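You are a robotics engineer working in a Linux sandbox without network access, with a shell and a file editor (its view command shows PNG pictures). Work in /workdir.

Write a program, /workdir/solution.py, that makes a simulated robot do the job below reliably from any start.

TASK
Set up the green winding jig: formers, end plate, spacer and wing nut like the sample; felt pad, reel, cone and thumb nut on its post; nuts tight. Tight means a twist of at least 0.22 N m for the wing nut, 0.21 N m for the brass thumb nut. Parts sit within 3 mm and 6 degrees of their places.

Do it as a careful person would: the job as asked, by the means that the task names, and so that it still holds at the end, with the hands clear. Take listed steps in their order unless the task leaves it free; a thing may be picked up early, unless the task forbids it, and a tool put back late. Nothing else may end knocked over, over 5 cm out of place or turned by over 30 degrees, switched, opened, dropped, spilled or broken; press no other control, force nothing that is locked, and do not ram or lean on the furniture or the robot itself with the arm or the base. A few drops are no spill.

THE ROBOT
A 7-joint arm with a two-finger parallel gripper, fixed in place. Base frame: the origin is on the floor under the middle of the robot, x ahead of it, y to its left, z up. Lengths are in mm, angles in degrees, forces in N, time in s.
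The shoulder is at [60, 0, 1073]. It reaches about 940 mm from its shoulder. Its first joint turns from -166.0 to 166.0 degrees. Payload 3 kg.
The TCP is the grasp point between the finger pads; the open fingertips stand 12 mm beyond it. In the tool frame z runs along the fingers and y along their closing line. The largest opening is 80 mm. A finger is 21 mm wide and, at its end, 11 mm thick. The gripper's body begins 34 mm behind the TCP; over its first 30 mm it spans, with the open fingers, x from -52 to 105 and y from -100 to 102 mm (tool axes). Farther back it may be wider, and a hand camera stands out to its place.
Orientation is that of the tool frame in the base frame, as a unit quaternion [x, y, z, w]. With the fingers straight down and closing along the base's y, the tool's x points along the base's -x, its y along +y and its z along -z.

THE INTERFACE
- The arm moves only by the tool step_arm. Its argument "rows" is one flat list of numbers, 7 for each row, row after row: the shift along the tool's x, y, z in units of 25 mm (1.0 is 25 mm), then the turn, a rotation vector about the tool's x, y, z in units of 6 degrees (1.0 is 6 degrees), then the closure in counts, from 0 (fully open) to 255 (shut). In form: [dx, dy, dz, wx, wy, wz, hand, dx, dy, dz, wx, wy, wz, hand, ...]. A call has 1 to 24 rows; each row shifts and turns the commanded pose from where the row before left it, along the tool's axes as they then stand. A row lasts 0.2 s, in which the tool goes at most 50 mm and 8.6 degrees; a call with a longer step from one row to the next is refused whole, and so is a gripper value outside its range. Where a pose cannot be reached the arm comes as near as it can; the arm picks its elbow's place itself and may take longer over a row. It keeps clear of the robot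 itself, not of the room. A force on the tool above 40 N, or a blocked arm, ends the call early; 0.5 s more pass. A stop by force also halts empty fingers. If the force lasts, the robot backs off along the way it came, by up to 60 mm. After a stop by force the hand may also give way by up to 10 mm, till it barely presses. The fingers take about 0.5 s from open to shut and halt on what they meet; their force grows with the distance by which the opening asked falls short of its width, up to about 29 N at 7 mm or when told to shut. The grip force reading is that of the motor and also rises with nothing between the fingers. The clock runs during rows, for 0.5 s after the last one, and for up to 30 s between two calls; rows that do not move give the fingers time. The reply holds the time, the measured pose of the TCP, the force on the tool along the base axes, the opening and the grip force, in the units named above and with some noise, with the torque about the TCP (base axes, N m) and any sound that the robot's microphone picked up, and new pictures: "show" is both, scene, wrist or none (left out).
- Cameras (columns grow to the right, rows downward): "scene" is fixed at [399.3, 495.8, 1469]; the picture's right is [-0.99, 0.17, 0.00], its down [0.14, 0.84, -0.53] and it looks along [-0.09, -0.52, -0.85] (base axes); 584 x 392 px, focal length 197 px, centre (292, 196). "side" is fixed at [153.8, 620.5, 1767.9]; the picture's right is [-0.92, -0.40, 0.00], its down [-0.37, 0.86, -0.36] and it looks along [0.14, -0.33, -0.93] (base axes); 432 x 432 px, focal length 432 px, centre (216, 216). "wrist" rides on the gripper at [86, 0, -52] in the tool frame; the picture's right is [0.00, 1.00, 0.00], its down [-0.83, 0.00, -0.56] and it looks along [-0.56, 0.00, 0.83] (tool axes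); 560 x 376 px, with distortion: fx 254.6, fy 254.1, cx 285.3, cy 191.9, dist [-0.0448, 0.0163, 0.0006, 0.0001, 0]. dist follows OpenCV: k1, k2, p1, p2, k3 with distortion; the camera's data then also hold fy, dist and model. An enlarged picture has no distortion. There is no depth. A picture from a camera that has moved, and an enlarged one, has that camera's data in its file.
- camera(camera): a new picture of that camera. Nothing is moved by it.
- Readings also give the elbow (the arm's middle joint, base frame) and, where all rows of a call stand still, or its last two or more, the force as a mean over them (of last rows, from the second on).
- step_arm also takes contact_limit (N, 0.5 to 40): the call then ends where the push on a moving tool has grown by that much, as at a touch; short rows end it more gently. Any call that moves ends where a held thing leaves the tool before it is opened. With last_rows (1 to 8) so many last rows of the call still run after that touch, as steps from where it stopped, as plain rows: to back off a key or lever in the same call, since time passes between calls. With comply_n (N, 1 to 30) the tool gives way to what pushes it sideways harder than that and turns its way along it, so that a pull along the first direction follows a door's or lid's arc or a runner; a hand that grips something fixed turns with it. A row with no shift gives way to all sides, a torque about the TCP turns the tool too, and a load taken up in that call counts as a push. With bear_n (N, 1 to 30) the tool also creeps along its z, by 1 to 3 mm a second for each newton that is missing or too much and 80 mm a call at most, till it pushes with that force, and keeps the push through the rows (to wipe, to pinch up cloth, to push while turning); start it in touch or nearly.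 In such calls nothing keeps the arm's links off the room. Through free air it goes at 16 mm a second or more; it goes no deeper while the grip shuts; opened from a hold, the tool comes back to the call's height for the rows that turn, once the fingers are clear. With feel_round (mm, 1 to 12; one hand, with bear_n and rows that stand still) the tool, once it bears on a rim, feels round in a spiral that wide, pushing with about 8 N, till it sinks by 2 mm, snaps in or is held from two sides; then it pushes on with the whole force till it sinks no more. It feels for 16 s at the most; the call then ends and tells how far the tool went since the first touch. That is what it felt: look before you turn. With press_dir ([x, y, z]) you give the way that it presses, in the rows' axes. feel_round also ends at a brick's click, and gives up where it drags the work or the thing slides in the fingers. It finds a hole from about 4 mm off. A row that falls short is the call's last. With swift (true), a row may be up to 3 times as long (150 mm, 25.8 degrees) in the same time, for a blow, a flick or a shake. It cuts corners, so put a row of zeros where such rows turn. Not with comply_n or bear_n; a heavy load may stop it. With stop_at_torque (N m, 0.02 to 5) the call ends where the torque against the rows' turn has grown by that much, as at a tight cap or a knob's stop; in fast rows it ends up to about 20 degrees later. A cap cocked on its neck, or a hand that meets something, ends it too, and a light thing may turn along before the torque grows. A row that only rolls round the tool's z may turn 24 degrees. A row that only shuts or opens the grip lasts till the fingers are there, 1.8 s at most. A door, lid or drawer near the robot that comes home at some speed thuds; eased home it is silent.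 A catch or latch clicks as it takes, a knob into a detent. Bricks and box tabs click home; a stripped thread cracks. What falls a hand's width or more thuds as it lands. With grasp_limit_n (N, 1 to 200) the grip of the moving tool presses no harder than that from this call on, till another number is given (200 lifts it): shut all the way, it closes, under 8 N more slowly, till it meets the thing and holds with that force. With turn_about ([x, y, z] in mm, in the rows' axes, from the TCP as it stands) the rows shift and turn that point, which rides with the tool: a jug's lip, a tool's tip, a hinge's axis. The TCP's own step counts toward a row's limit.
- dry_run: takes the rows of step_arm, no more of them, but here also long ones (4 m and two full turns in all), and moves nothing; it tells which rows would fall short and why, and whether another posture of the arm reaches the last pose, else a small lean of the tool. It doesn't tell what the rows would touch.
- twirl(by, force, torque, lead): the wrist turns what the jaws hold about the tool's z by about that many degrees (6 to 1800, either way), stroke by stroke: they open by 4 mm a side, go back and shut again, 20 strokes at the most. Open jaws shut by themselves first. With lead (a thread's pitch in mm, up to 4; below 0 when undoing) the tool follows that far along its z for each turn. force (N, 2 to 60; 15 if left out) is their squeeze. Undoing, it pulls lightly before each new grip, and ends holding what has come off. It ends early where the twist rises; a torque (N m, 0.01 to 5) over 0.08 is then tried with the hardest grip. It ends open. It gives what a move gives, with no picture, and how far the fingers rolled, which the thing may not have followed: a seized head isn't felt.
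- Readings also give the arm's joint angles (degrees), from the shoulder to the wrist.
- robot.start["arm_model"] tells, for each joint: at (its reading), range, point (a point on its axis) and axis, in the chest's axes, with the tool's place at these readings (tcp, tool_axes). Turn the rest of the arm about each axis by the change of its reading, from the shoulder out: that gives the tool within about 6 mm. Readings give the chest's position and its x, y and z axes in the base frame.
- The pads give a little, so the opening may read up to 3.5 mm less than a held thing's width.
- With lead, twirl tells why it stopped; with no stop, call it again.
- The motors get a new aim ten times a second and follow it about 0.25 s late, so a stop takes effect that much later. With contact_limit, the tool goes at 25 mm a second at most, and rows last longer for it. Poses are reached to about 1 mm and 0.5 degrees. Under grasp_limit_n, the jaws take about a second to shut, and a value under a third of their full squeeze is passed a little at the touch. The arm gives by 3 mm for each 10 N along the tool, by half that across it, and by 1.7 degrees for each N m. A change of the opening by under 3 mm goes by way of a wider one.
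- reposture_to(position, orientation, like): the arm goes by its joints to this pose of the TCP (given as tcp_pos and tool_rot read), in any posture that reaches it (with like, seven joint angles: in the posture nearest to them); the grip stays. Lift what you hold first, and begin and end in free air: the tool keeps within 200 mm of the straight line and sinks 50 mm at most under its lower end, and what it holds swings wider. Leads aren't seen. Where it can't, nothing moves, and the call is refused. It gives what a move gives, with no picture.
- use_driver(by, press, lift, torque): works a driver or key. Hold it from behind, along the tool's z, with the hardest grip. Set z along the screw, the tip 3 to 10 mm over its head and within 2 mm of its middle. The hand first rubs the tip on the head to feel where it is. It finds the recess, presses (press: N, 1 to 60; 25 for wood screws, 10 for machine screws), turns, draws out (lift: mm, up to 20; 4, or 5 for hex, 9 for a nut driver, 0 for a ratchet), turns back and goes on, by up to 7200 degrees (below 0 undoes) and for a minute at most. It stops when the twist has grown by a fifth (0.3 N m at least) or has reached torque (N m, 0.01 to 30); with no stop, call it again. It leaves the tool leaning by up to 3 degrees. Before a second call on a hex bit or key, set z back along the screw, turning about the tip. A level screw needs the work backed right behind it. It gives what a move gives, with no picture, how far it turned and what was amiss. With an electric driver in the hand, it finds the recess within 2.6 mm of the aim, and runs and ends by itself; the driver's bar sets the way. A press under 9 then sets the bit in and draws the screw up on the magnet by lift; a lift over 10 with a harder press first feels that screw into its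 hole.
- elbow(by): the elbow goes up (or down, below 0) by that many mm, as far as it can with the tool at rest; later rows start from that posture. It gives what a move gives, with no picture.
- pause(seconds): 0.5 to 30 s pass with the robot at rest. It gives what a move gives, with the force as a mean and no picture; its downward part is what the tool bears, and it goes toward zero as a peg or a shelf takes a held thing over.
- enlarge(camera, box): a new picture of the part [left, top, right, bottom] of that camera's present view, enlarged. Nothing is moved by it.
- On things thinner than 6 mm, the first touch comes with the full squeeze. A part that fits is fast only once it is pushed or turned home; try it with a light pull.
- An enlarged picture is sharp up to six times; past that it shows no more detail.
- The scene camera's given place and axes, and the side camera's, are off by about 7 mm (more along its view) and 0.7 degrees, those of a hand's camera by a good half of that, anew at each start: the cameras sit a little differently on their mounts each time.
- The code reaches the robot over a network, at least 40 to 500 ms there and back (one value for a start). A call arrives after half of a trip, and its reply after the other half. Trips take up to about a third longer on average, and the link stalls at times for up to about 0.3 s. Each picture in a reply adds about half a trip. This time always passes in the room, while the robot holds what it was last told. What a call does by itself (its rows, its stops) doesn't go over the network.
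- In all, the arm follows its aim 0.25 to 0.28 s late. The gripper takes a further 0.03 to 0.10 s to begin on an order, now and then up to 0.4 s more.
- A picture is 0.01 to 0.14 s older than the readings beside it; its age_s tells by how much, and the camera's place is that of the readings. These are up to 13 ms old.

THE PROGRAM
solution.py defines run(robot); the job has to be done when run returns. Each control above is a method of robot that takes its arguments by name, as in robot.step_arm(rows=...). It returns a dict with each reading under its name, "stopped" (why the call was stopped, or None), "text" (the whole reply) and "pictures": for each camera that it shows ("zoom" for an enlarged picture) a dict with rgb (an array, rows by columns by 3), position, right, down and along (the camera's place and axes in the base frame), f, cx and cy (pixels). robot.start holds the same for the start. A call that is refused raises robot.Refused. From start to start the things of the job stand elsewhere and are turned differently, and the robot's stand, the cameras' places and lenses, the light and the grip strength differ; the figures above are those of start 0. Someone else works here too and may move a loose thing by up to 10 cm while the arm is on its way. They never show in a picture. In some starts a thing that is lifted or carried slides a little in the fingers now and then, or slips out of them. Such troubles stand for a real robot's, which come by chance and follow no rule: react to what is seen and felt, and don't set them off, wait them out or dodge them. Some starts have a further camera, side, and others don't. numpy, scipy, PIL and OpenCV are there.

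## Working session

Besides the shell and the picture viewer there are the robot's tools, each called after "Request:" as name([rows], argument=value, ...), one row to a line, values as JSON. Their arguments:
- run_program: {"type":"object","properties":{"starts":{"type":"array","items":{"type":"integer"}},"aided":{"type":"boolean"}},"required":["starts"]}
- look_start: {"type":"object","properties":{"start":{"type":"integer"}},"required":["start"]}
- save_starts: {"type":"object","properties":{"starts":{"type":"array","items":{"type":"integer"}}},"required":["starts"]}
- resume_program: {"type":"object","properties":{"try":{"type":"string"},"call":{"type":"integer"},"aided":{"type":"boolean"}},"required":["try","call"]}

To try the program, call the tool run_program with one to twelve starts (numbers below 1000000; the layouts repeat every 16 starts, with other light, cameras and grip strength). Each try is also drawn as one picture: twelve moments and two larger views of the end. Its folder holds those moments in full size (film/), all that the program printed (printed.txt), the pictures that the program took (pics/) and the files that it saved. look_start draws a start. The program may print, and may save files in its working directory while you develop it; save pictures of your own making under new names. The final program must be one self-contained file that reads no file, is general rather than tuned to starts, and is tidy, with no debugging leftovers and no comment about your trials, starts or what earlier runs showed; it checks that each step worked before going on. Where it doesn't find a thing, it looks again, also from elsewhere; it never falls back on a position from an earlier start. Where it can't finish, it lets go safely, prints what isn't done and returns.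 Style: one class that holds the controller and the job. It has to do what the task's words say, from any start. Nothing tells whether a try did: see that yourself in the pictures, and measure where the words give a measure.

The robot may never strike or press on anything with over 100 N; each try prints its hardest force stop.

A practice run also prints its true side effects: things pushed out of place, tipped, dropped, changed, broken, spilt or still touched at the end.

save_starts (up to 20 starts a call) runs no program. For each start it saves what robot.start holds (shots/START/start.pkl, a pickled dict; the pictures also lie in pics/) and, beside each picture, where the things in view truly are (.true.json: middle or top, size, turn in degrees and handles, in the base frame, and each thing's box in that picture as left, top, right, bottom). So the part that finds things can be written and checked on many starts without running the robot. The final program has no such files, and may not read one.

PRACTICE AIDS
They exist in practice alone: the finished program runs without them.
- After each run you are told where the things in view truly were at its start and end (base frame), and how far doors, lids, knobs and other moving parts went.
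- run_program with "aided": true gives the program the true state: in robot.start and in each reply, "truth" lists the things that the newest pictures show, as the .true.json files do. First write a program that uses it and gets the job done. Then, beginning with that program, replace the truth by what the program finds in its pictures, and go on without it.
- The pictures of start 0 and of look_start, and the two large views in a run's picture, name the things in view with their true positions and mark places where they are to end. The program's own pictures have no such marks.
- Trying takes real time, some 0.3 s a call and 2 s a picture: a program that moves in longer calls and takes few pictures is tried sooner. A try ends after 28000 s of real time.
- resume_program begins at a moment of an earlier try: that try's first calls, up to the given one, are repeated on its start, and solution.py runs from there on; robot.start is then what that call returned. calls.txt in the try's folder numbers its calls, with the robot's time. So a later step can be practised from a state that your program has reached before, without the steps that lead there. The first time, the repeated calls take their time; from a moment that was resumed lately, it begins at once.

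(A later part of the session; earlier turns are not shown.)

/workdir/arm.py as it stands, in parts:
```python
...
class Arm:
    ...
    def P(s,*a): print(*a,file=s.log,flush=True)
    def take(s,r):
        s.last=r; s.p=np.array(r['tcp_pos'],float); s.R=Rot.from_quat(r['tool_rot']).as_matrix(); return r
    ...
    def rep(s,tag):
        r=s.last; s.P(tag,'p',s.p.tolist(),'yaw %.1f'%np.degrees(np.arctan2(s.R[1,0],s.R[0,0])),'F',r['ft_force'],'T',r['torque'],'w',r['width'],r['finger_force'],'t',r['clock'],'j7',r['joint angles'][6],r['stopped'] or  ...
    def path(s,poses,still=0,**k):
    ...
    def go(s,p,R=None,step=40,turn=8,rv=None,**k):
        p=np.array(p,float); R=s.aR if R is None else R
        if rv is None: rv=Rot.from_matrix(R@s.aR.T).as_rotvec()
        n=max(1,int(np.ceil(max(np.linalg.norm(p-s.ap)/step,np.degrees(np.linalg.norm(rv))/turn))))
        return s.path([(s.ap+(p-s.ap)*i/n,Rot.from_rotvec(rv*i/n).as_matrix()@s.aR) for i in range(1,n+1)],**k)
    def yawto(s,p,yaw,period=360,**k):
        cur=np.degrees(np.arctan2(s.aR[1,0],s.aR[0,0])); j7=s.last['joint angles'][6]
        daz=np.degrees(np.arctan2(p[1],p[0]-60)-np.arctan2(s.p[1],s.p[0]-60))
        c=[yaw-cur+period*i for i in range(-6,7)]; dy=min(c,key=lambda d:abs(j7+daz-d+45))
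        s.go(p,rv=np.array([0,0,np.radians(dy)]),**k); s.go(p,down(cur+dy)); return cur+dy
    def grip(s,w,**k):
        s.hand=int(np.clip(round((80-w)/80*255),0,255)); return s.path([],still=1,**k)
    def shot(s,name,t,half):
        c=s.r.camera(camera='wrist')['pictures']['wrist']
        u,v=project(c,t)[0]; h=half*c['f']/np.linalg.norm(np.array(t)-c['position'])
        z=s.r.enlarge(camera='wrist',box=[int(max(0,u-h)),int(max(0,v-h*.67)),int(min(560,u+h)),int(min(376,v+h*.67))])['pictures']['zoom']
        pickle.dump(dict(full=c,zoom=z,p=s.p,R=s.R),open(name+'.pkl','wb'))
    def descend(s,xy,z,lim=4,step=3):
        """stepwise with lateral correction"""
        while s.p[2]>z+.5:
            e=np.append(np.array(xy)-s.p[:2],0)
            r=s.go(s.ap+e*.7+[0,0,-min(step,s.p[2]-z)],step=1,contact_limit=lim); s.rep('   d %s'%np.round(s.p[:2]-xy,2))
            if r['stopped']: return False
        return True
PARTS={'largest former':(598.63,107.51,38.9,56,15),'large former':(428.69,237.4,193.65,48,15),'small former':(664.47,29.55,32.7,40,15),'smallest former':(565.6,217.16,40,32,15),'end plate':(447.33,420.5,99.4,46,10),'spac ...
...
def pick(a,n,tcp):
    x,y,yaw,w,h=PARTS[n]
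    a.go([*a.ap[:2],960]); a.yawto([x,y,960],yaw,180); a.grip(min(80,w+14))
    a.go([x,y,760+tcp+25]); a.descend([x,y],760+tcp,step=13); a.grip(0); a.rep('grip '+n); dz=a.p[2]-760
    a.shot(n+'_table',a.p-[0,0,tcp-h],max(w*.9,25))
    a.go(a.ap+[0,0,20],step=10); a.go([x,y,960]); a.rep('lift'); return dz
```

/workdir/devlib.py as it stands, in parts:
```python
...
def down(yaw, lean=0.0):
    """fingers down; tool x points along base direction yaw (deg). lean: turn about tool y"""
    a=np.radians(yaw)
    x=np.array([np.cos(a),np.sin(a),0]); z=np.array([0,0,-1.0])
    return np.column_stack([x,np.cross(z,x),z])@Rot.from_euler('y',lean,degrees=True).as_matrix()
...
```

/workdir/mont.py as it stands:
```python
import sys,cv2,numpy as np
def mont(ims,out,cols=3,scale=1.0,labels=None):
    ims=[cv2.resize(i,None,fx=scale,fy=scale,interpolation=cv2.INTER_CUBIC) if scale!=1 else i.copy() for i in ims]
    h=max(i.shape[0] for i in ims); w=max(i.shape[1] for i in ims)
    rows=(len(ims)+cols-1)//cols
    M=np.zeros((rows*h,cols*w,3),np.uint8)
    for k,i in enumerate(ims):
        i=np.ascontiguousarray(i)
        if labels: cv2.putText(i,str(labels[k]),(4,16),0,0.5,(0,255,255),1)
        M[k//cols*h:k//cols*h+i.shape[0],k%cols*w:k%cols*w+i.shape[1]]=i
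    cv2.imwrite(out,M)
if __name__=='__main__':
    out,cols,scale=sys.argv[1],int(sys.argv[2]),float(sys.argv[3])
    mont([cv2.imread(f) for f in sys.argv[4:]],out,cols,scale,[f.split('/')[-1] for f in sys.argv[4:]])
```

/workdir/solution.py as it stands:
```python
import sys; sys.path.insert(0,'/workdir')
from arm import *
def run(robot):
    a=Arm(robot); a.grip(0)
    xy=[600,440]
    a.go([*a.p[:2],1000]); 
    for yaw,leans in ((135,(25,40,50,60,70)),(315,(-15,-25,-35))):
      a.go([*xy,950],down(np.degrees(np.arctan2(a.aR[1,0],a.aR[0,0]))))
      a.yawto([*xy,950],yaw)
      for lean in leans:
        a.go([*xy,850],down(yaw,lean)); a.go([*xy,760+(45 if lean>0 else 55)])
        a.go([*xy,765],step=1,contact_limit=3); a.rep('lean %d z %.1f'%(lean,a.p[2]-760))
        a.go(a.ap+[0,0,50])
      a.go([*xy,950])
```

View /workdir/tmp/m.png

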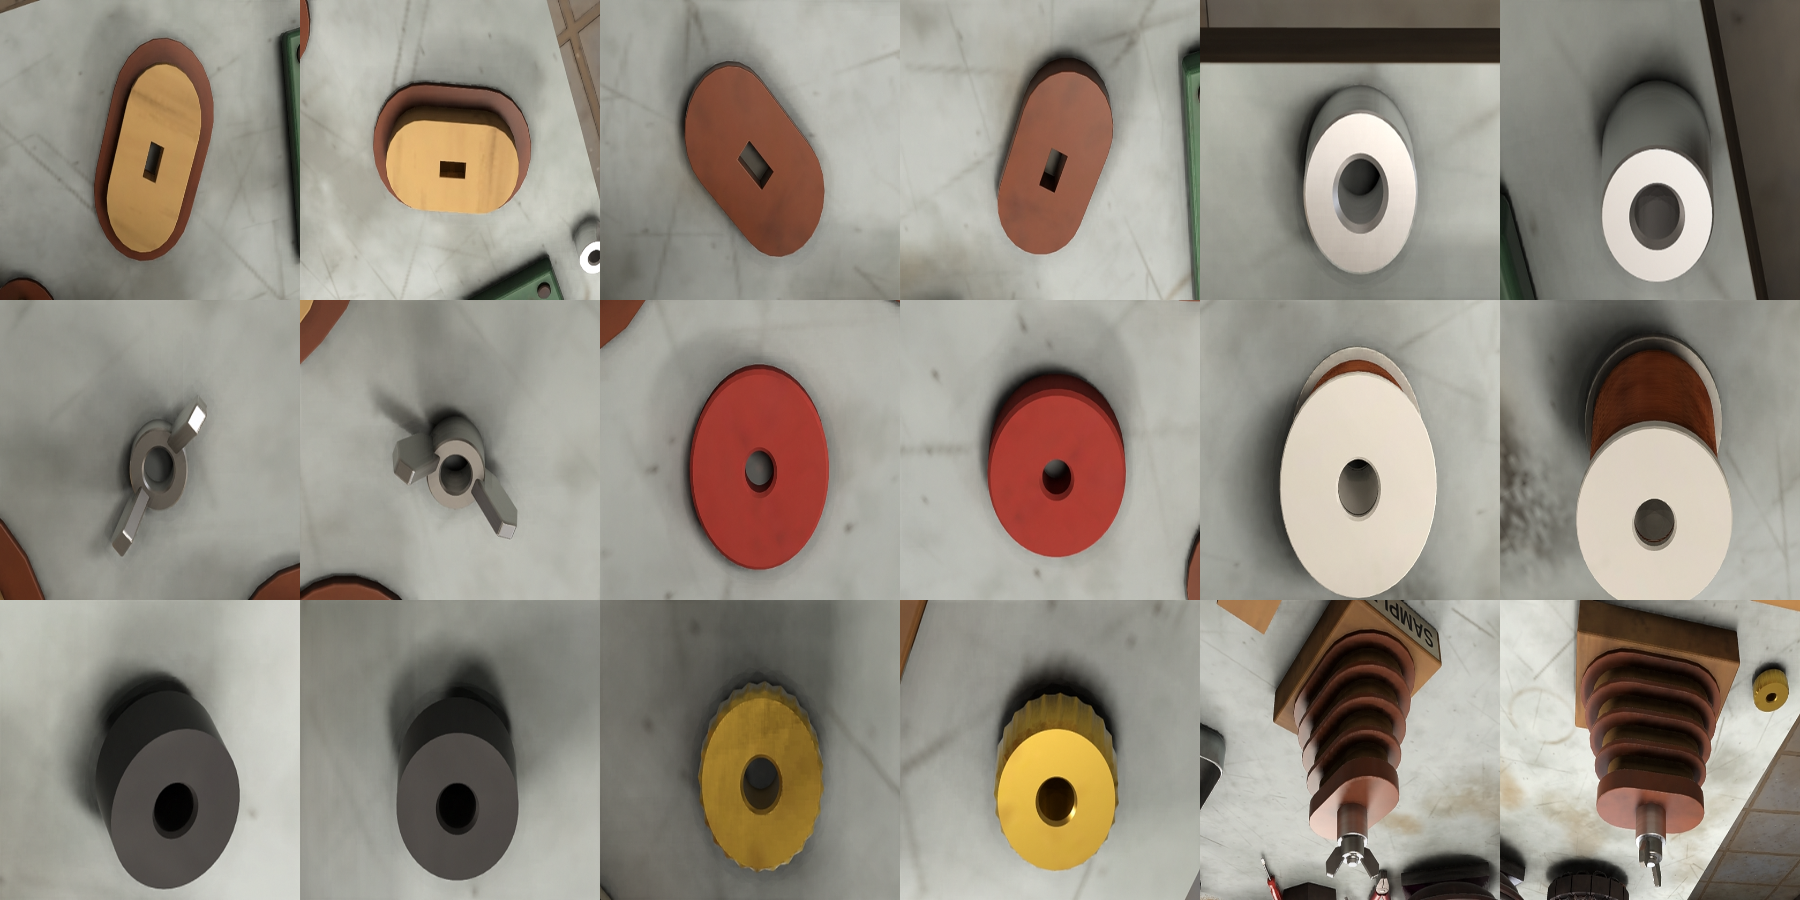

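```bash
cd /workdir; cat runs/009_start13/solution.py; tail -20 runs/009_start13/log.txt; tail -5 runs/009_start13/calls.txt
```

```text
import sys; sys.path.insert(0,'/workdir')
from arm import *
def run(robot):
    a=Arm(robot); seat=52
    for n,tcp in (('largest former',15.5),('large former',15.5),('small former',15.5),('smallest former',15.5),('end plate',13.5),('spacer',17)):
        dz=pick(a,n,tcp); h=PARTS[n][4]
        a.yawto([*SP,960],225,180); a.go([*SP,910+dz+12]); a.shot(n+'_hand',a.p-[0,0,dz-h],max(PARTS[n][3]*.9,25))
        end=max(760+seat+dz,910-31)
        ok=a.descend(SP,end)
        for t in range(3):
            if ok or a.p[2]<end+1.5: break
            r=a.path([],still=4,bear_n=8,feel_round=3); a.rep('feel'); a.P(r['text'].split('\n')[-1])
            ok=a.descend(a.p[:2],end)
        r=a.grip(PARTS[n][3]+12); a.rep('release'); a.P(r['text'].split('\n')[-2:])
        a.go([*a.ap[:2],960]); a.shot(n+'_done',[*SP,760+seat+20],80); seat+=h
stopped in row 4: the force on the tool passed its limit at 40 N (the readings are from after the stop); the commanded pose is now the measured one
   d [ 0.  -0.1] p [261.0, 423.0, 921.5] yaw -136.6 F [0.3, -0.5, 0.0] T [0.02, -0.02, 0.03] w 0.0 0.2 t 234.8 j7 21.5 stopped in row 3: the force on the tool changed by as much as was asked; the commanded pose now lies on the row's line, as far along as the tool got 
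feel p [259.5, 424.7, 921.7] yaw -138.3 F [0.8, -0.6, -0.8] T [-0.04, -0.02, 0.01] w 0.0 0.1 t 244.6 j7 23.8 stopped in row 4: the force on the tool passed its limit at 40 N (the readings are from after the stop); the commanded pose is now the measured one 
stopped in row 4: the force on the tool passed its limit at 40 N (the readings are from after the stop); the commanded pose is now the measured one
   d [-0.2 -0.1] p [259.3, 424.6, 921.6] yaw -138.2 F [-0.2, -0.2, 1.4] T [0.04, 0.02, -0.03] w 0.0 0.1 t 245.8 j7 23.9 stopped in row 3: the force on the tool changed by as much as was asked; the commanded pose now lies on the row's line, as far along as the tool got 
release p [259.3, 424.7, 921.6] yaw -138.2 F [-0.1, -0.4, 0.2] T [0.01, 0.0, 0.0] w 58.0 0.0 t 247.1 j7 23.9  
['chest axes: [[1.0, 0.0, 0.0], [0.0, 1.0, 0.0], [0.0, 0.0, 1.0]]', 'stops so far: 6, the hardest at 40 N']
   d [0.34 0.41] p [315.1, 256.9, 789.4] yaw -134.9 F [0.1, -0.2, -0.4] T [0.03, -0.01, 0.03] w 36.3 0.1 t 257.3 j7 6.5  
   d [0.54 1.31] p [315.3, 257.8, 776.3] yaw -134.9 F [0.2, 0.1, -0.1] T [0.02, -0.01, 0.01] w 36.3 0.0 t 260.5 j7 7.6  
grip spacer p [315.3, 257.8, 776.3] yaw -134.9 F [0.2, 0.5, 0.4] T [-0.01, 0.01, 0.03] w 20.6 23.1 t 261.5 j7 7.6  
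lift p [314.9, 257.0, 959.0] yaw -135.0 F [0.5, -0.4, -0.4] T [0.01, 0.01, 0.03] w 20.6 23.3 t 264.4 j7 -2.7  
   d [0.25 0.59] p [267.0, 426.8, 934.7] yaw -135.0 F [0.2, 0.1, 0.5] T [0.01, -0.01, 0.0] w 20.6 22.6 t 269.4 j7 19.2  
   d [-0.15 -0.41] p [266.6, 425.8, 931.5] yaw -135.0 F [-0.4, 0.4, -0.2] T [0.01, 0.05, -0.04] w 20.6 23.0 t 270.8 j7 19.3  
   d [ 0.25 -0.01] p [267.0, 426.2, 928.2] yaw -135.0 F [0.1, -0.1, -0.6] T [-0.01, -0.01, 0.0] w 20.6 22.8 t 272.2 j7 19.5  
   d [ 0.25 -0.01] p [267.0, 426.2, 925.7] yaw -135.0 F [-0.2, -0.4, 0.1] T [0.0, -0.03, 0.02] w 20.6 22.6 t 273.6 j7 19.7  
   d [ 0.65 -0.01] p [267.4, 426.2, 924.1] yaw -135.0 F [0.7, 0.1, -0.5] T [-0.01, 0.0, 0.01] w 20.6 22.7 t 275.1 j7 19.8 stopped in row 4: the force on the tool changed by as much as was asked; the commanded pose now lies on the row's line, as far along as the tool got 
feel p [268.8, 426.1, 896.7] yaw -134.6 F [0.3, 0.3, 0.8] T [0.0, 0.01, -0.02] w 20.7 23.4 t 282.0 j7 20.8 stopped in row 4: it sank and bears again, or is held from two sides; the commanded pose is now the measured one 
stopped in row 4: it sank and bears again, or is held from two sides; the commanded pose is now the measured one
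release p [268.8, 426.2, 896.6] yaw -134.6 F [0.3, -0.6, 0.8] T [0.01, 0.01, 0.01] w 33.7 0.0 t 283.0 j7 20.8  
['chest axes: [[1.0, 0.0, 0.0], [0.0, 1.0, 0.0], [0.0, 0.0, 1.0]]', 'stops so far: 6, the hardest at 40 N']
181 282.0 s step_arm
182 283.0 s step_arm
183 284.0 s step_arm
184 284.1 s camera
185 284.2 s enlarge
```

```bash
cd /workdir; cat > solution.py <<'E'
import sys; sys.path.insert(0,'/workdir')
from arm import *
def run(robot):
    a=Arm(robot); seat=20
    for n,tcp in (('felt',13.2),('reel',41),('cone',15),('thumb',14)):
        dz=pick(a,n,tcp); h=PARTS[n][4]
        a.yawto([*PO,960],225,180); a.go([*PO,854.5+dz+12]); a.shot(n+'_hand',a.p-[0,0,dz-h],max(PARTS[n][3]*.9,25))
        end=max(760+seat+dz-(6 if n=='cone' else 0),854.5-30)
        if n=='thumb': end=760+seat+dz
        ok=a.descend(PO,end)
        if n=='thumb': break
        for t in range(3):
            if ok or a.p[2]<end+1.5: break
            r=a.path([],still=4,bear_n=8,feel_round=3); a.rep('feel'); a.P(r['text'].split('\n')[-1])
            ok=a.descend(a.p[:2],end)
        r=a.grip(PARTS[n][3]+12); a.rep('release'); a.P(r['text'].split('\n')[-2:])
        a.go([*a.ap[:2],960]); a.shot(n+'_done',[*PO,760+seat+20],80); seat+=h-(6 if n=='cone' else 0)
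    a.shot('thumb_on',[*PO,855],40)
E
true
```

```text
(no output)
```

Request:
run_program(starts=[29], aided=true)

```text
start 29: the program ran to its end; ended at 240 s after 149 calls; force stops 0; side effects: none; picture: runs/011_start29/film.png
truly, at the start (base frame, mm): largest former middle [599.0, 107.0, 767.0], turned -51.0 degrees; large former middle [429.0, 237.0, 767.0], turned 104.0 degrees; small former middle [665.0, 29.0, 767.0], turned -58.0 degrees; smallest former middle [566.0, 217.0, 767.0], turned -50.0 degrees; end plate middle [448.0, 420.0, 765.0], turned 9.0 degrees; aluminium spacer middle [315.0, 256.0, 768.0], turned 38.0 degrees; red felt pad middle [652.0, 199.0, 764.0], turned -45.0 degrees; copper reel middle [556.0, 334.0, 782.0], turned -138.0 degrees; black cone middle [350.0, 527.0, 768.0], turned 57.0 degrees; wing nut middle [522.0, 148.0, 768.0], turned 157.0 degrees; brass thumb nut middle [91.0, 525.0, 767.0], turned 105.0 degrees
truly, at the end (base frame, mm): largest former middle [599.0, 107.0, 767.0], turned -51.0 degrees; large former middle [429.0, 237.0, 767.0], turned 104.0 degrees; small former middle [665.0, 29.0, 767.0], turned -58.0 degrees; smallest former middle [566.0, 217.0, 767.0], turned -50.0 degrees; end plate middle [448.0, 420.0, 765.0], turned 9.0 degrees; aluminium spacer middle [315.0, 256.0, 768.0], turned 38.0 degrees; red felt pad middle [353.0, 341.0, 784.0], turned -21.0 degrees; copper reel middle [352.0, 341.0, 810.0], turned -134.0 degrees; black cone middle [352.0, 341.0, 834.0], turned 59.0 degrees; wing nut middle [522.0, 148.0, 768.0], turned 157.0 degrees; brass thumb nut middle [24.0, 598.0, 767.0], turned 103.0 degrees; cone holder middle [191.0, 502.0, 768.0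], turned 45.0 degrees; parts tray middle [424.0, 636.0, 772.0], turned 135.0 degrees; plastic tub middle [608.0, 523.0, 803.0], turned 135.0 degrees; sample former set middle [159.0, 605.0, 823.0], turned -45.0 degrees
```

```bash
cd /workdir; cut -c1-200 runs/011_start29/log.txt | grep -v "^   d.*[0-9] *$" 
```

```text
grip felt p [651.1, 199.9, 773.1] yaw -160.2 F [0.1, 0.8, -0.4] T [-0.01, -0.01, 0.03] w 43.1 20.3 t 15.1 j7 -3.8  
lift p [650.2, 200.0, 960.4] yaw -160.2 F [0.7, 0.3, -1.3] T [-0.01, 0.01, 0.0] w 43.1 20.0 t 17.9 j7 -2.2  
   d [-0.25 -0.24] p [351.3, 341.2, 827.3] yaw -135.1 F [-0.3, -0.9, -0.2] T [-0.04, 0.0, 0.04] w 43.1 19.6 t 48.9 j7 9.7 stopped in row 4: the force on the tool changed by as much as was asked; the c
feel p [351.1, 340.8, 821.2] yaw -135.2 F [1.0, -0.7, 0.6] T [-0.06, 0.0, 0.03] w 43.0 20.1 t 59.0 j7 9.8 stopped in row 4: it sank and bears again, or is held from two sides; the commanded pose is no
stopped in row 4: it sank and bears again, or is held from two sides; the commanded pose is now the measured one
release p [351.0, 340.9, 821.1] yaw -135.2 F [-0.1, -0.3, 0.5] T [-0.02, -0.02, 0.02] w 56.9 0.0 t 60.0 j7 9.9  
['chest position: [-0.1, -0.0, 1072.9]', 'chest axes: [[1.0, 0.0, 0.0], [0.0, 1.0, 0.0], [0.0, 0.0, 1.0]]']
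grip reel p [555.8, 335.0, 801.0] yaw -139.8 F [1.0, -1.1, 0.3] T [0.07, 0.04, -0.03] w 54.0 19.6 t 75.4 j7 -2.2  
lift p [555.6, 334.1, 959.7] yaw -139.8 F [0.5, -0.5, -3.2] T [0.01, 0.02, 0.01] w 54.0 19.6 t 78.1 j7 -4.3  
   d [ 0.05 -0.04] p [351.6, 341.4, 829.3] yaw -135.1 F [-0.8, 0.4, -3.3] T [0.0, 0.0, 0.0] w 54.0 20.2 t 117.4 j7 9.7 stopped in row 1: the force on the tool changed by as much as was asked; the comm
release p [351.6, 341.5, 829.4] yaw -135.1 F [-0.1, 0.2, 0.2] T [0.01, -0.02, -0.02] w 65.8 0.0 t 118.4 j7 9.7  
['chest position: [-0.1, -0.0, 1072.9]', 'chest axes: [[1.0, 0.0, 0.0], [0.0, 1.0, 0.0], [0.0, 0.0, 1.0]]']
grip cone p [349.4, 527.3, 775.0] yaw -135.1 F [-0.1, 0.0, -0.9] T [-0.01, -0.01, -0.01] w 26.8 20.4 t 133.1 j7 27.6  
lift p [348.8, 522.7, 960.2] yaw -135.1 F [0.5, 0.5, -1.4] T [0.01, 0.0, -0.02] w 26.8 20.1 t 135.9 j7 21.3  
   d [0.45 0.06] p [352.0, 341.5, 851.6] yaw -135.1 F [1.5, -3.6, 0.6] T [-0.04, -0.02, 0.02] w 26.8 19.9 t 153.7 j7 9.0 stopped in row 4: the force on the tool changed by as much as was asked; the co
feel p [351.5, 340.7, 844.1] yaw -135.5 F [15.1, -5.9, 5.1] T [0.01, -0.08, 0.0] w 26.8 19.5 t 171.8 j7 10.6  
chest axes: [[1.0, 0.0, -0.0003], [0.0, 1.0, 0.0002], [0.0003, -0.0002, 1.0]]
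   d [ 0.  -0.2] p [351.5, 340.5, 844.2] yaw -135.5 F [1.0, -0.7, 0.4] T [-0.02, 0.04, 0.0] w 26.8 20.5 t 173.1 j7 10.5 stopped in row 3: the force on the tool changed by as much as was asked; the com
feel p [351.5, 340.5, 844.1] yaw -135.7 F [2.3, -2.3, 11.8] T [0.08, 0.1, 0.0] w 26.8 19.6 t 190.0 j7 10.9  
chest axes: [[1.0, 0.0, 0.0001], [0.0, 1.0, 0.0002], [-0.0001, -0.0002, 1.0]]
   d [ 0.  -0.1] p [351.5, 340.4, 844.2] yaw -135.8 F [3.2, -0.8, -0.4] T [-0.02, -0.02, -0.03] w 26.8 20.1 t 191.2 j7 10.9 stopped in row 3: the force on the tool changed by as much as was asked; the
feel p [351.8, 340.2, 844.0] yaw -135.2 F [-2.3, 4.9, 7.0] T [0.1, 0.13, 0.0] w 26.8 19.7 t 208.4 j7 9.7  
chest axes: [[1.0, 0.0, 0.0001], [0.0, 1.0, -0.0001], [-0.0001, 0.0001, 1.0]]
   d [0.2 0. ] p [352.0, 340.2, 844.1] yaw -135.2 F [-1.5, 2.6, 0.4] T [0.03, 0.01, -0.01] w 26.8 19.5 t 209.4 j7 9.7 stopped in row 2: the force on the tool changed by as much as was asked; the comma
release p [352.3, 337.1, 844.2] yaw -135.3 F [-0.5, -0.2, 0.9] T [0.02, 0.0, 0.01] w 39.6 0.1 t 210.4 j7 10.1  
['chest position: [-0.1, -0.0, 1072.9]', 'chest axes: [[1.0, 0.0, 0.0], [0.0, 1.0, 0.0], [0.0, 0.0, 1.0]]']
grip thumb p [90.7, 525.0, 773.9] yaw -135.0 F [-0.7, -0.1, 0.6] T [0.02, 0.05, 0.03] w 0.1 16.2 t 226.0 j7 62.9  
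lift p [89.7, 522.0, 959.0] yaw -135.0 F [-0.4, 0.0, 0.1] T [-0.03, -0.01, 0.04] w 0.1 15.3 t 228.8 j7 45.3  
   d [-0.15 -0.14] p [351.4, 341.3, 866.9] yaw -135.0 F [-0.6, 0.0, -1.0] T [0.03, 0.0, 0.02] w 0.1 15.6 t 240.2 j7 7.8 stopped in row 4: the force on the tool changed by as much as was asked; the com
```

View /workdir/runs/011_start29/film.png

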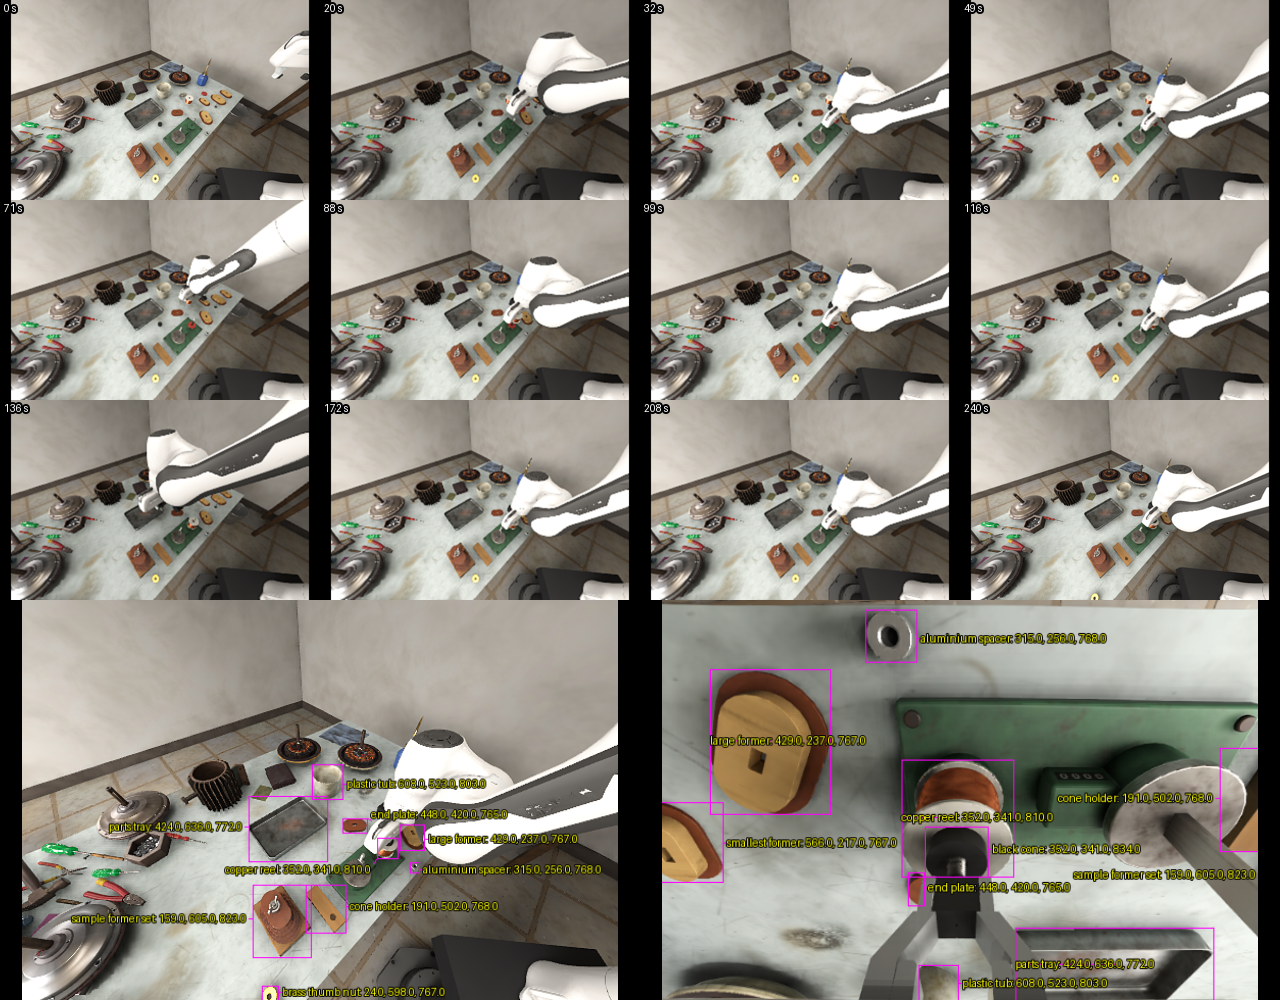

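```bash
cd /workdir; cat > solution.py <<'E'
import sys; sys.path.insert(0,'/workdir')
from arm import *
def run(robot):
    a=Arm(robot); a.go([*a.ap[:2],960])
    PARTS['thumb']=(24,598,225,30,14)
    dz=pick(a,'thumb',17.5)
    a.yawto([*PO,960],225,180); a.go([*PO,854.5+dz+12]); a.shot('thumb_hand',a.p-[0,0,dz-14],30)
    ok=a.descend(PO,842+dz,step=2)
    a.shot('thumb_on',[*PO,855],40)
    r=a.path([],still=4,bear_n=4); a.rep('bear'); a.P(r['text'])
    a.shot('thumb_on2',[*PO,855],40)
E
true
```

```text
(no output)
```

Request:
resume_program(try="011_start29", call=149, aided=true)

```text
start 29: the program ran to its end; ended at 251 s after 30 calls; force stops 0; side effects: cw thumb is still touched; picture: runs/012_start29/film.png
truly, at the start (base frame, mm): largest former middle [599.0, 107.0, 767.0], turned -51.0 degrees; large former middle [429.0, 237.0, 767.0], turned 104.0 degrees; small former middle [665.0, 29.0, 767.0], turned -58.0 degrees; smallest former middle [566.0, 217.0, 767.0], turned -50.0 degrees; end plate middle [448.0, 420.0, 765.0], turned 9.0 degrees; aluminium spacer middle [315.0, 256.0, 768.0], turned 38.0 degrees; red felt pad middle [652.0, 199.0, 764.0], turned -45.0 degrees; copper reel middle [556.0, 334.0, 782.0], turned -138.0 degrees; black cone middle [350.0, 527.0, 768.0], turned 57.0 degrees; wing nut middle [522.0, 148.0, 768.0], turned 157.0 degrees; brass thumb nut middle [91.0, 525.0, 767.0], turned 105.0 degrees
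truly, at the end (base frame, mm): largest former middle [599.0, 107.0, 767.0], turned -51.0 degrees; large former middle [429.0, 237.0, 767.0], turned 104.0 degrees; small former middle [665.0, 29.0, 767.0], turned -58.0 degrees; smallest former middle [566.0, 217.0, 767.0], turned -50.0 degrees; end plate middle [448.0, 420.0, 765.0], turned 9.0 degrees; aluminium spacer middle [315.0, 256.0, 768.0], turned 38.0 degrees; red felt pad middle [353.0, 341.0, 784.0], turned -20.0 degrees; copper reel middle [352.0, 341.0, 810.0], turned -133.0 degrees; black cone middle [352.0, 341.0, 834.0], turned 59.0 degrees; wing nut middle [522.0, 148.0, 768.0], turned 157.0 degrees; brass thumb nut middle [351.0, 341.0, 861.0], turned 105.0 degrees; cone holder middle [191.0, 502.0, 768.0], turned 45.0 degrees; parts tray middle [424.0, 636.0, 772.0], turned 135.0 degrees; plastic tub middle [608.0, 523.0, 803.0], turned 135.0 degrees; sample former set middle [159.0, 605.0, 823.0], turned -45.0 degrees
```

```bash
cd /workdir; cut -c1-220 runs/012_start29/log.txt; tail -3 runs/012_start29/calls.txt; cat > tmp/show.py <<'E'
import pickle,sys,cv2
sys.path.insert(0,'/workdir')
from mont import mont
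mont([pickle.load(open(f,'rb'))['zoom']['rgb'][:,:,::-1] for f in sys.argv[2:]],'/workdir/tmp/m.png',int(sys.argv[1]),1,[f.split('/')[-1] for f in sys.argv[2:]])
E
python3 tmp/show.py 3 runs/012_start29/thumb*.pkl runs/011_start29/cone_hand.pkl runs/011_start29/cone_done.pkl
```

```text
   d [1.1 0.7] p [25.1, 598.7, 790.8] yaw 45.3 F [-0.9, -0.3, -0.1] T [-0.01, 0.03, 0.02] w 43.8 0.1 t 225.7 j7 -110.3  
   d [-0.4 -0.3] p [23.6, 597.7, 777.6] yaw 45.3 F [0.2, -0.6, 0.6] T [0.01, 0.02, 0.0] w 43.8 0.1 t 229.1 j7 -109.5  
grip thumb p [23.6, 597.7, 777.5] yaw 45.3 F [-0.1, -0.4, 0.0] T [-0.01, 0.0, -0.02] w 29.0 20.2 t 230.6 j7 -109.5  
lift p [24.5, 596.1, 962.3] yaw 45.3 F [-0.3, 0.4, -0.4] T [0.04, 0.05, -0.01] w 29.0 20.2 t 233.3 j7 -119.7  
   d [0.25 0.26] p [351.8, 341.7, 883.0] yaw -135.0 F [0.1, -0.2, -0.7] T [-0.01, 0.05, -0.01] w 29.0 20.1 t 241.9 j7 6.7  
   d [0.35 0.46] p [351.9, 341.9, 880.3] yaw -135.0 F [0.3, 0.4, 0.2] T [0.02, 0.0, -0.01] w 29.0 20.5 t 243.1 j7 7.0  
   d [ 0.75 -0.44] p [352.3, 341.0, 878.6] yaw -135.0 F [0.8, 0.7, -0.6] T [0.02, 0.01, 0.01] w 29.0 20.7 t 244.2 j7 7.0  
   d [-0.55 -0.54] p [351.0, 340.9, 876.6] yaw -135.0 F [-0.1, 0.1, -0.4] T [-0.02, 0.01, 0.0] w 29.0 20.3 t 245.4 j7 7.3  
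   d [0.15 0.56] p [351.7, 342.0, 874.6] yaw -135.0 F [-0.5, -0.3, -0.8] T [0.01, 0.01, -0.03] w 29.0 20.0 t 246.6 j7 7.7  
   d [0.15 0.56] p [351.7, 342.0, 872.5] yaw -135.0 F [0.5, 0.2, 0.0] T [-0.01, 0.04, 0.02] w 29.0 19.8 t 247.8 j7 7.9  
   d [1.15 0.06] p [352.7, 341.5, 871.7] yaw -135.0 F [0.3, -0.4, 0.5] T [0.01, -0.02, -0.02] w 29.0 20.0 t 249.5 j7 8.0 stopped in row 3: the force on the tool changed by as much as was asked; the commanded pose now lie
bear p [352.5, 341.9, 871.6] yaw -135.0 F [2.0, 0.1, 5.0] T [0.02, -0.03, -0.01] w 29.0 20.2 t 251.1 j7 8.3  
clock: 251.1
tcp_pos: [352.5, 341.9, 871.6]
tool_rot: [-0.383, 0.924, 0.001, 0.005]
ft_force: [2.0, 0.1, 5.0]
mean force: [2.29, 0.16, 3.32]
torque: [0.02, -0.03, -0.01]
width: 29.0
finger_force: 20.2
joint angles: [23.9, 5.6, 24.8, 147.4, -5.4, 27.1, 8.3]
elbow: [142.5, 72.9, 1376.4]
joints allow a turn about the tool's z of: [110.0, -250.0]
chest position: [-0.1, -0.1, 1072.9]
chest axes: [[1.0, 0.0, 0.0], [0.0, 1.0, 0.0001], [0.0, -0.0001, 1.0]]
177 251.1 s step_arm
178 251.2 s camera
179 251.3 s enlarge
```

View /workdir/tmp/m.png

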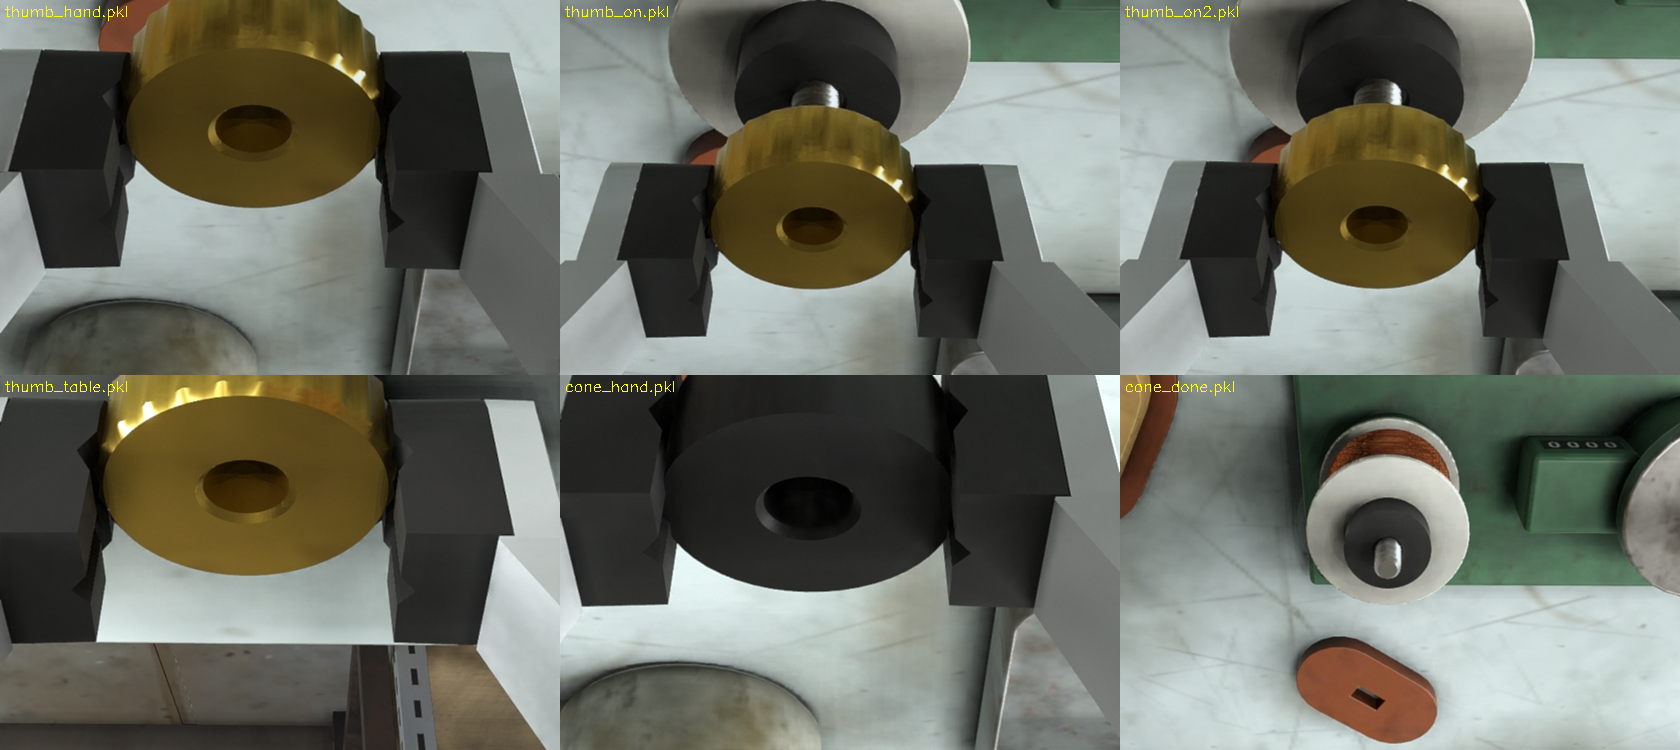

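```bash
cd /workdir; cat > solution.py <<'E'
import sys; sys.path.insert(0,'/workdir')
from arm import *
def run(robot):
    a=Arm(robot); a.rep('start')
    for i,by in enumerate((90,360,720,1800,1800)):
        r=a.take(robot.twirl(by=by,lead=1.25,force=15)); a.rep('twirl'); a.P([l for l in r['text'].split('\n') if l.split(':')[0] not in ('clock','tcp_pos','tool_rot','ft_force','torque','width','finger_force','joint angles','elbow','chest position','chest axes')]); a.P([k for k in r])
        a.P([t for t in robot.camera(camera='wrist')['truth'] if 'thumb' in t['name']])
        a.shot('tw%d'%i,[*PO,855],40)
E
true
```

```text
(no output)
```

Request:
resume_program(try="012_start29", call=177, aided=true)

```text
start 29: the program ran to its end; ended at 435 s after 20 calls; force stops 0; side effects: none; picture: runs/013_start29/film.png
truly, at the start (base frame, mm): largest former middle [599.0, 107.0, 767.0], turned -51.0 degrees; large former middle [429.0, 237.0, 767.0], turned 104.0 degrees; small former middle [665.0, 29.0, 767.0], turned -58.0 degrees; smallest former middle [566.0, 217.0, 767.0], turned -50.0 degrees; end plate middle [448.0, 420.0, 765.0], turned 9.0 degrees; aluminium spacer middle [315.0, 256.0, 768.0], turned 38.0 degrees; red felt pad middle [652.0, 199.0, 764.0], turned -45.0 degrees; copper reel middle [556.0, 334.0, 782.0], turned -138.0 degrees; black cone middle [350.0, 527.0, 768.0], turned 57.0 degrees; wing nut middle [522.0, 148.0, 768.0], turned 157.0 degrees; brass thumb nut middle [91.0, 525.0, 767.0], turned 105.0 degrees
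truly, at the end (base frame, mm): largest former middle [599.0, 107.0, 767.0], turned -51.0 degrees; large former middle [429.0, 237.0, 767.0], turned 104.0 degrees; small former middle [665.0, 29.0, 767.0], turned -58.0 degrees; smallest former middle [566.0, 217.0, 767.0], turned -50.0 degrees; end plate middle [448.0, 420.0, 765.0], turned 9.0 degrees; aluminium spacer middle [315.0, 256.0, 768.0], turned 38.0 degrees; copper reel middle [352.0, 341.0, 810.0], turned -133.0 degrees; black cone middle [352.0, 341.0, 834.0], turned 59.0 degrees; wing nut middle [522.0, 148.0, 768.0], turned 157.0 degrees; brass thumb nut middle [352.0, 341.0, 849.0], turned -8.0 degrees; cone holder middle [191.0, 502.0, 768.0], turned 45.0 degrees; parts tray middle [424.0, 636.0, 772.0], turned 135.0 degrees; plastic tub middle [608.0, 523.0, 803.0], turned 135.0 degrees; sample former set middle [159.0, 605.0, 823.0], turned -45.0 degrees
```

```bash
cd /workdir; cut -c1-600 runs/013_start29/log.txt; python3 tmp/show.py 3 runs/013_start29/tw*.pkl
```

```text
start p [351.5, 341.4, 873.1] yaw -135.1 F [-1.3, -1.5, 2.6] T [0.01, -0.02, 0.05] w 29.0 19.7 t 250.5 j7 7.6  
twirl p [353.8, 339.5, 870.1] yaw 135.0 F [0.8, 0.1, 0.9] T [0.01, 0.01, -0.01] w 44.8 0.0 t 257.4 j7 96.6  
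['mean force: [0.0, 0.01, -0.05]', 'fingers rolled: 90.0', 'strokes: 2']
['stopped', 'text', 'clock', 'tcp_pos', 'tool_rot', 'ft_force', 'mean force', 'torque', 'width', 'finger_force', 'joint angles', 'elbow', 'chest position', 'chest axes', 'fingers rolled', 'strokes', 'truth', 'pictures']
[{'name': 'brass thumb nut', 'centre': [352.0, 341.0, 856.0], 'size': [30.0, 30.0, 14.0], 'yaw': 18.0, 'tilt': 0, 'foot_top_z': [849.0, 863.0]}]
twirl p [352.1, 341.0, 870.6] yaw 134.6 F [-0.5, -0.1, -0.3] T [-0.01, 0.01, 0.01] w 44.7 0.0 t 285.6 j7 98.3  
['mean force: [-0.1, 0.35, 0.03]', 'fingers rolled: 360.0', 'strokes: 3']
['stopped', 'text', 'clock', 'tcp_pos', 'tool_rot', 'ft_force', 'mean force', 'torque', 'width', 'finger_force', 'joint angles', 'elbow', 'chest position', 'chest axes', 'fingers rolled', 'strokes', 'truth', 'pictures']
[{'name': 'brass thumb nut', 'centre': [352.0, 341.0, 855.0], 'size': [30.0, 30.0, 14.0], 'yaw': 20.0, 'tilt': 0, 'foot_top_z': [848.0, 862.0]}]
twirl p [352.0, 340.8, 868.2] yaw 134.1 F [0.1, 0.4, -0.1] T [-0.01, -0.02, 0.02] w 44.2 0.0 t 334.5 j7 98.3  
['mean force: [0.04, -0.18, -0.13]', 'fingers rolled: 720.0', 'strokes: 5']
['stopped', 'text', 'clock', 'tcp_pos', 'tool_rot', 'ft_force', 'mean force', 'torque', 'width', 'finger_force', 'joint angles', 'elbow', 'chest position', 'chest axes', 'fingers rolled', 'strokes', 'truth', 'pictures']
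[{'name': 'brass thumb nut', 'centre': [352.0, 341.0, 853.0], 'size': [30.0, 30.0, 14.0], 'yaw': 30.0, 'tilt': 0, 'foot_top_z': [846.0, 860.0]}]
twirl p [351.7, 341.0, 864.9] yaw 133.7 F [-0.4, -0.1, -0.9] T [0.03, 0.02, 0.02] w 44.2 0.0 t 394.3 j7 99.5  
['mean force: [-0.13, 0.06, -0.09]', 'fingers rolled: 900.0', 'strokes: 6']
['stopped', 'text', 'clock', 'tcp_pos', 'tool_rot', 'ft_force', 'mean force', 'torque', 'width', 'finger_force', 'joint angles', 'elbow', 'chest position', 'chest axes', 'fingers rolled', 'strokes', 'truth', 'pictures']
[{'name': 'brass thumb nut', 'centre': [352.0, 341.0, 850.0], 'size': [30.0, 30.0, 14.0], 'yaw': -150.0, 'tilt': 0, 'foot_top_z': [843.0, 857.0]}]
twirl p [352.2, 340.7, 864.3] yaw -120.0 F [0.0, -0.4, 0.0] T [-0.01, 0.0, -0.02] w 43.6 0.1 t 435.0 j7 -5.6 it turns too hard, or the strokes slip, at about 0.30 N m 
['mean force: [0.09, 0.01, -0.04]', 'fingers rolled: 240.0', 'strokes: 5', 'stopped: it turns too hard, or the strokes slip, at about 0.30 N m']
['stopped', 'text', 'clock', 'tcp_pos', 'tool_rot', 'ft_force', 'mean force', 'torque', 'width', 'finger_force', 'joint angles', 'elbow', 'chest position', 'chest axes', 'fingers rolled', 'strokes', 'truth', 'pictures']
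[{'name': 'brass thumb nut', 'centre': [352.0, 341.0, 849.0], 'size': [30.0, 30.0, 14.0], 'yaw': -8.0, 'tilt': 0, 'foot_top_z': [842.0, 856.0]}]
```

View /workdir/runs/013_start29/film.png

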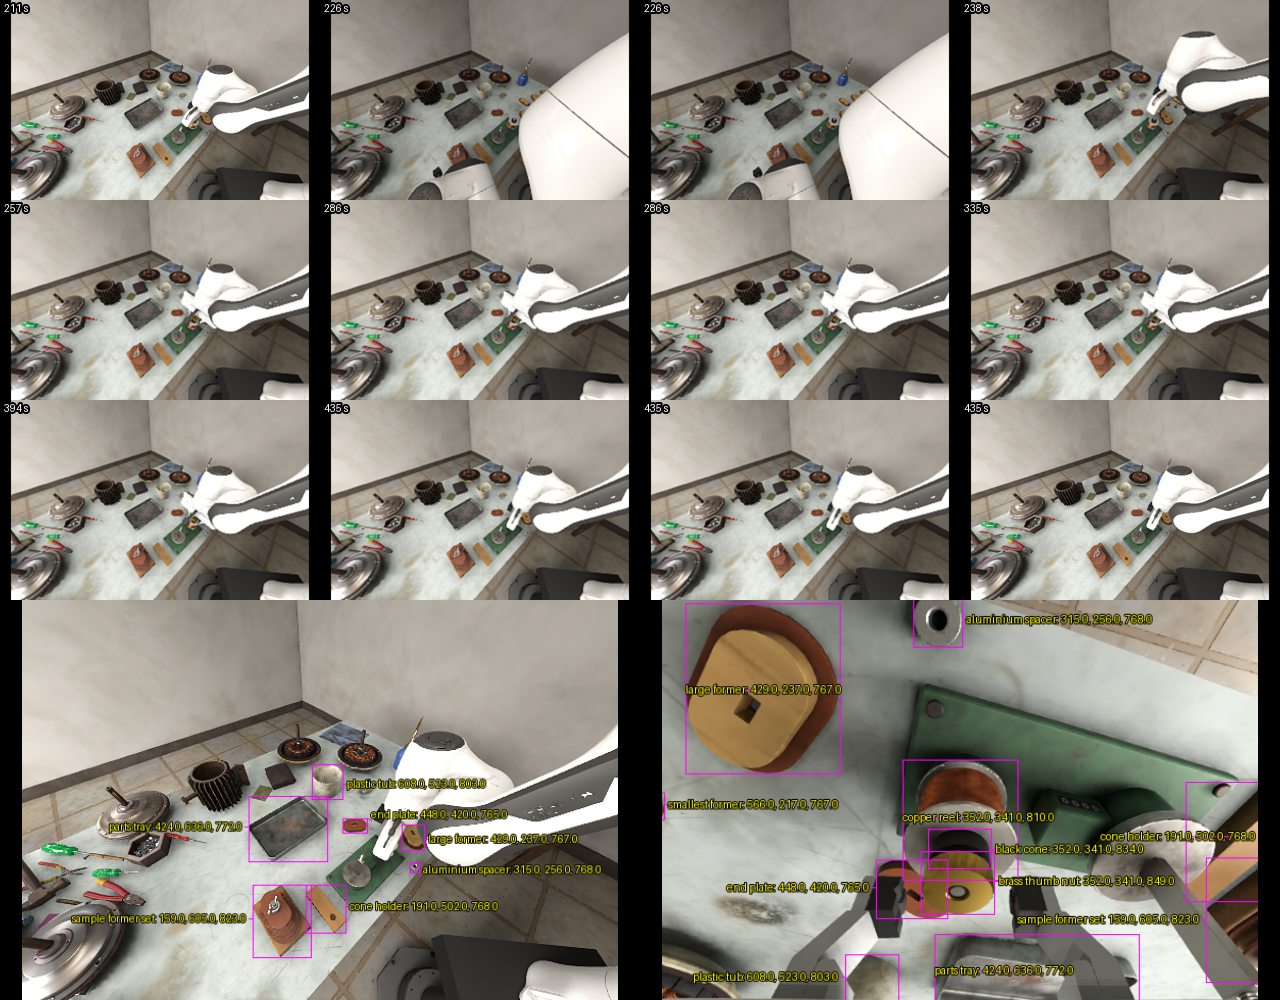

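```bash
cd /workdir; cat > solution.py <<'E'
import sys; sys.path.insert(0,'/workdir')
from arm import *
def tr(a): a.P('     ',[(t['centre'],t['yaw'],t['tilt']) for t in a.r.camera(camera='wrist')['truth'] if 'thumb' in t['name']])
def roll(a,deg,step=24,**k): return a.go(a.ap,rv=np.array([0,0,-np.radians(deg)]),turn=step-.01,**k)
def run(robot):
    a=Arm(robot); a.rep('start')
    r=a.path([],still=4,bear_n=6,feel_round=2); a.rep('feel'); tr(a)
    xy=a.p[:2].copy()
    r=a.path([],still=3,bear_n=3); a.rep('bear')
    roll(a,-150,step=12,bear_n=3); a.rep('back'); tr(a)
    a.P('j7',a.last['joint angles'])
    z=a.p[2]
    for i in range(22):
        r=roll(a,134,stop_at_torque=.15,**(dict(bear_n=3) if i<2 else {})); a.rep('turn%d'%i)
        if i<3 or r['stopped']: tr(a)
        if r['stopped']: break
        z=(a.p[2] if i<2 else z-.465)
        a.grip(38); a.go([*PO,z],rv=np.array([0,0,np.radians(134)]),turn=8.5) if i<2 else (roll(a,-134),a.go([*PO,z])); a.grip(0); a.rep(' regrip')
    a.grip(38); a.go([*PO,z],down(15)); a.grip(0); a.rep('regrip')
    for i in range(30):
        roll(a,3,still=1); a.rep('  s'); 
        if i%5==4: tr(a)
    a.grip(40); tr(a)
E
true
```

```text
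(no output)
```

Request:
resume_program(try="012_start29", call=177, aided=true)

```text
start 29: the program ran to its end; ended at 408 s after 129 calls; force stops 0; side effects: none; picture: runs/014_start29/film.png
truly, at the start (base frame, mm): largest former middle [599.0, 107.0, 767.0], turned -51.0 degrees; large former middle [429.0, 237.0, 767.0], turned 104.0 degrees; small former middle [665.0, 29.0, 767.0], turned -58.0 degrees; smallest former middle [566.0, 217.0, 767.0], turned -50.0 degrees; end plate middle [448.0, 420.0, 765.0], turned 9.0 degrees; aluminium spacer middle [315.0, 256.0, 768.0], turned 38.0 degrees; red felt pad middle [652.0, 199.0, 764.0], turned -45.0 degrees; copper reel middle [556.0, 334.0, 782.0], turned -138.0 degrees; black cone middle [350.0, 527.0, 768.0], turned 57.0 degrees; wing nut middle [522.0, 148.0, 768.0], turned 157.0 degrees; brass thumb nut middle [91.0, 525.0, 767.0], turned 105.0 degrees
truly, at the end (base frame, mm): largest former middle [599.0, 107.0, 767.0], turned -51.0 degrees; large former middle [429.0, 237.0, 767.0], turned 104.0 degrees; small former middle [665.0, 29.0, 767.0], turned -58.0 degrees; smallest former middle [566.0, 217.0, 767.0], turned -50.0 degrees; end plate middle [448.0, 420.0, 765.0], turned 9.0 degrees; aluminium spacer middle [315.0, 256.0, 768.0], turned 38.0 degrees; copper reel middle [352.0, 341.0, 810.0], turned -133.0 degrees; black cone middle [352.0, 341.0, 834.0], turned 59.0 degrees; wing nut middle [522.0, 148.0, 768.0], turned 157.0 degrees; brass thumb nut middle [352.0, 341.0, 849.0], turned 90.0 degrees; cone holder middle [191.0, 502.0, 768.0], turned 45.0 degrees; parts tray middle [424.0, 636.0, 772.0], turned 135.0 degrees; plastic tub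 middle [608.0, 523.0, 803.0], turned 135.0 degrees; sample former set middle [159.0, 605.0, 823.0], turned -45.0 degrees
```

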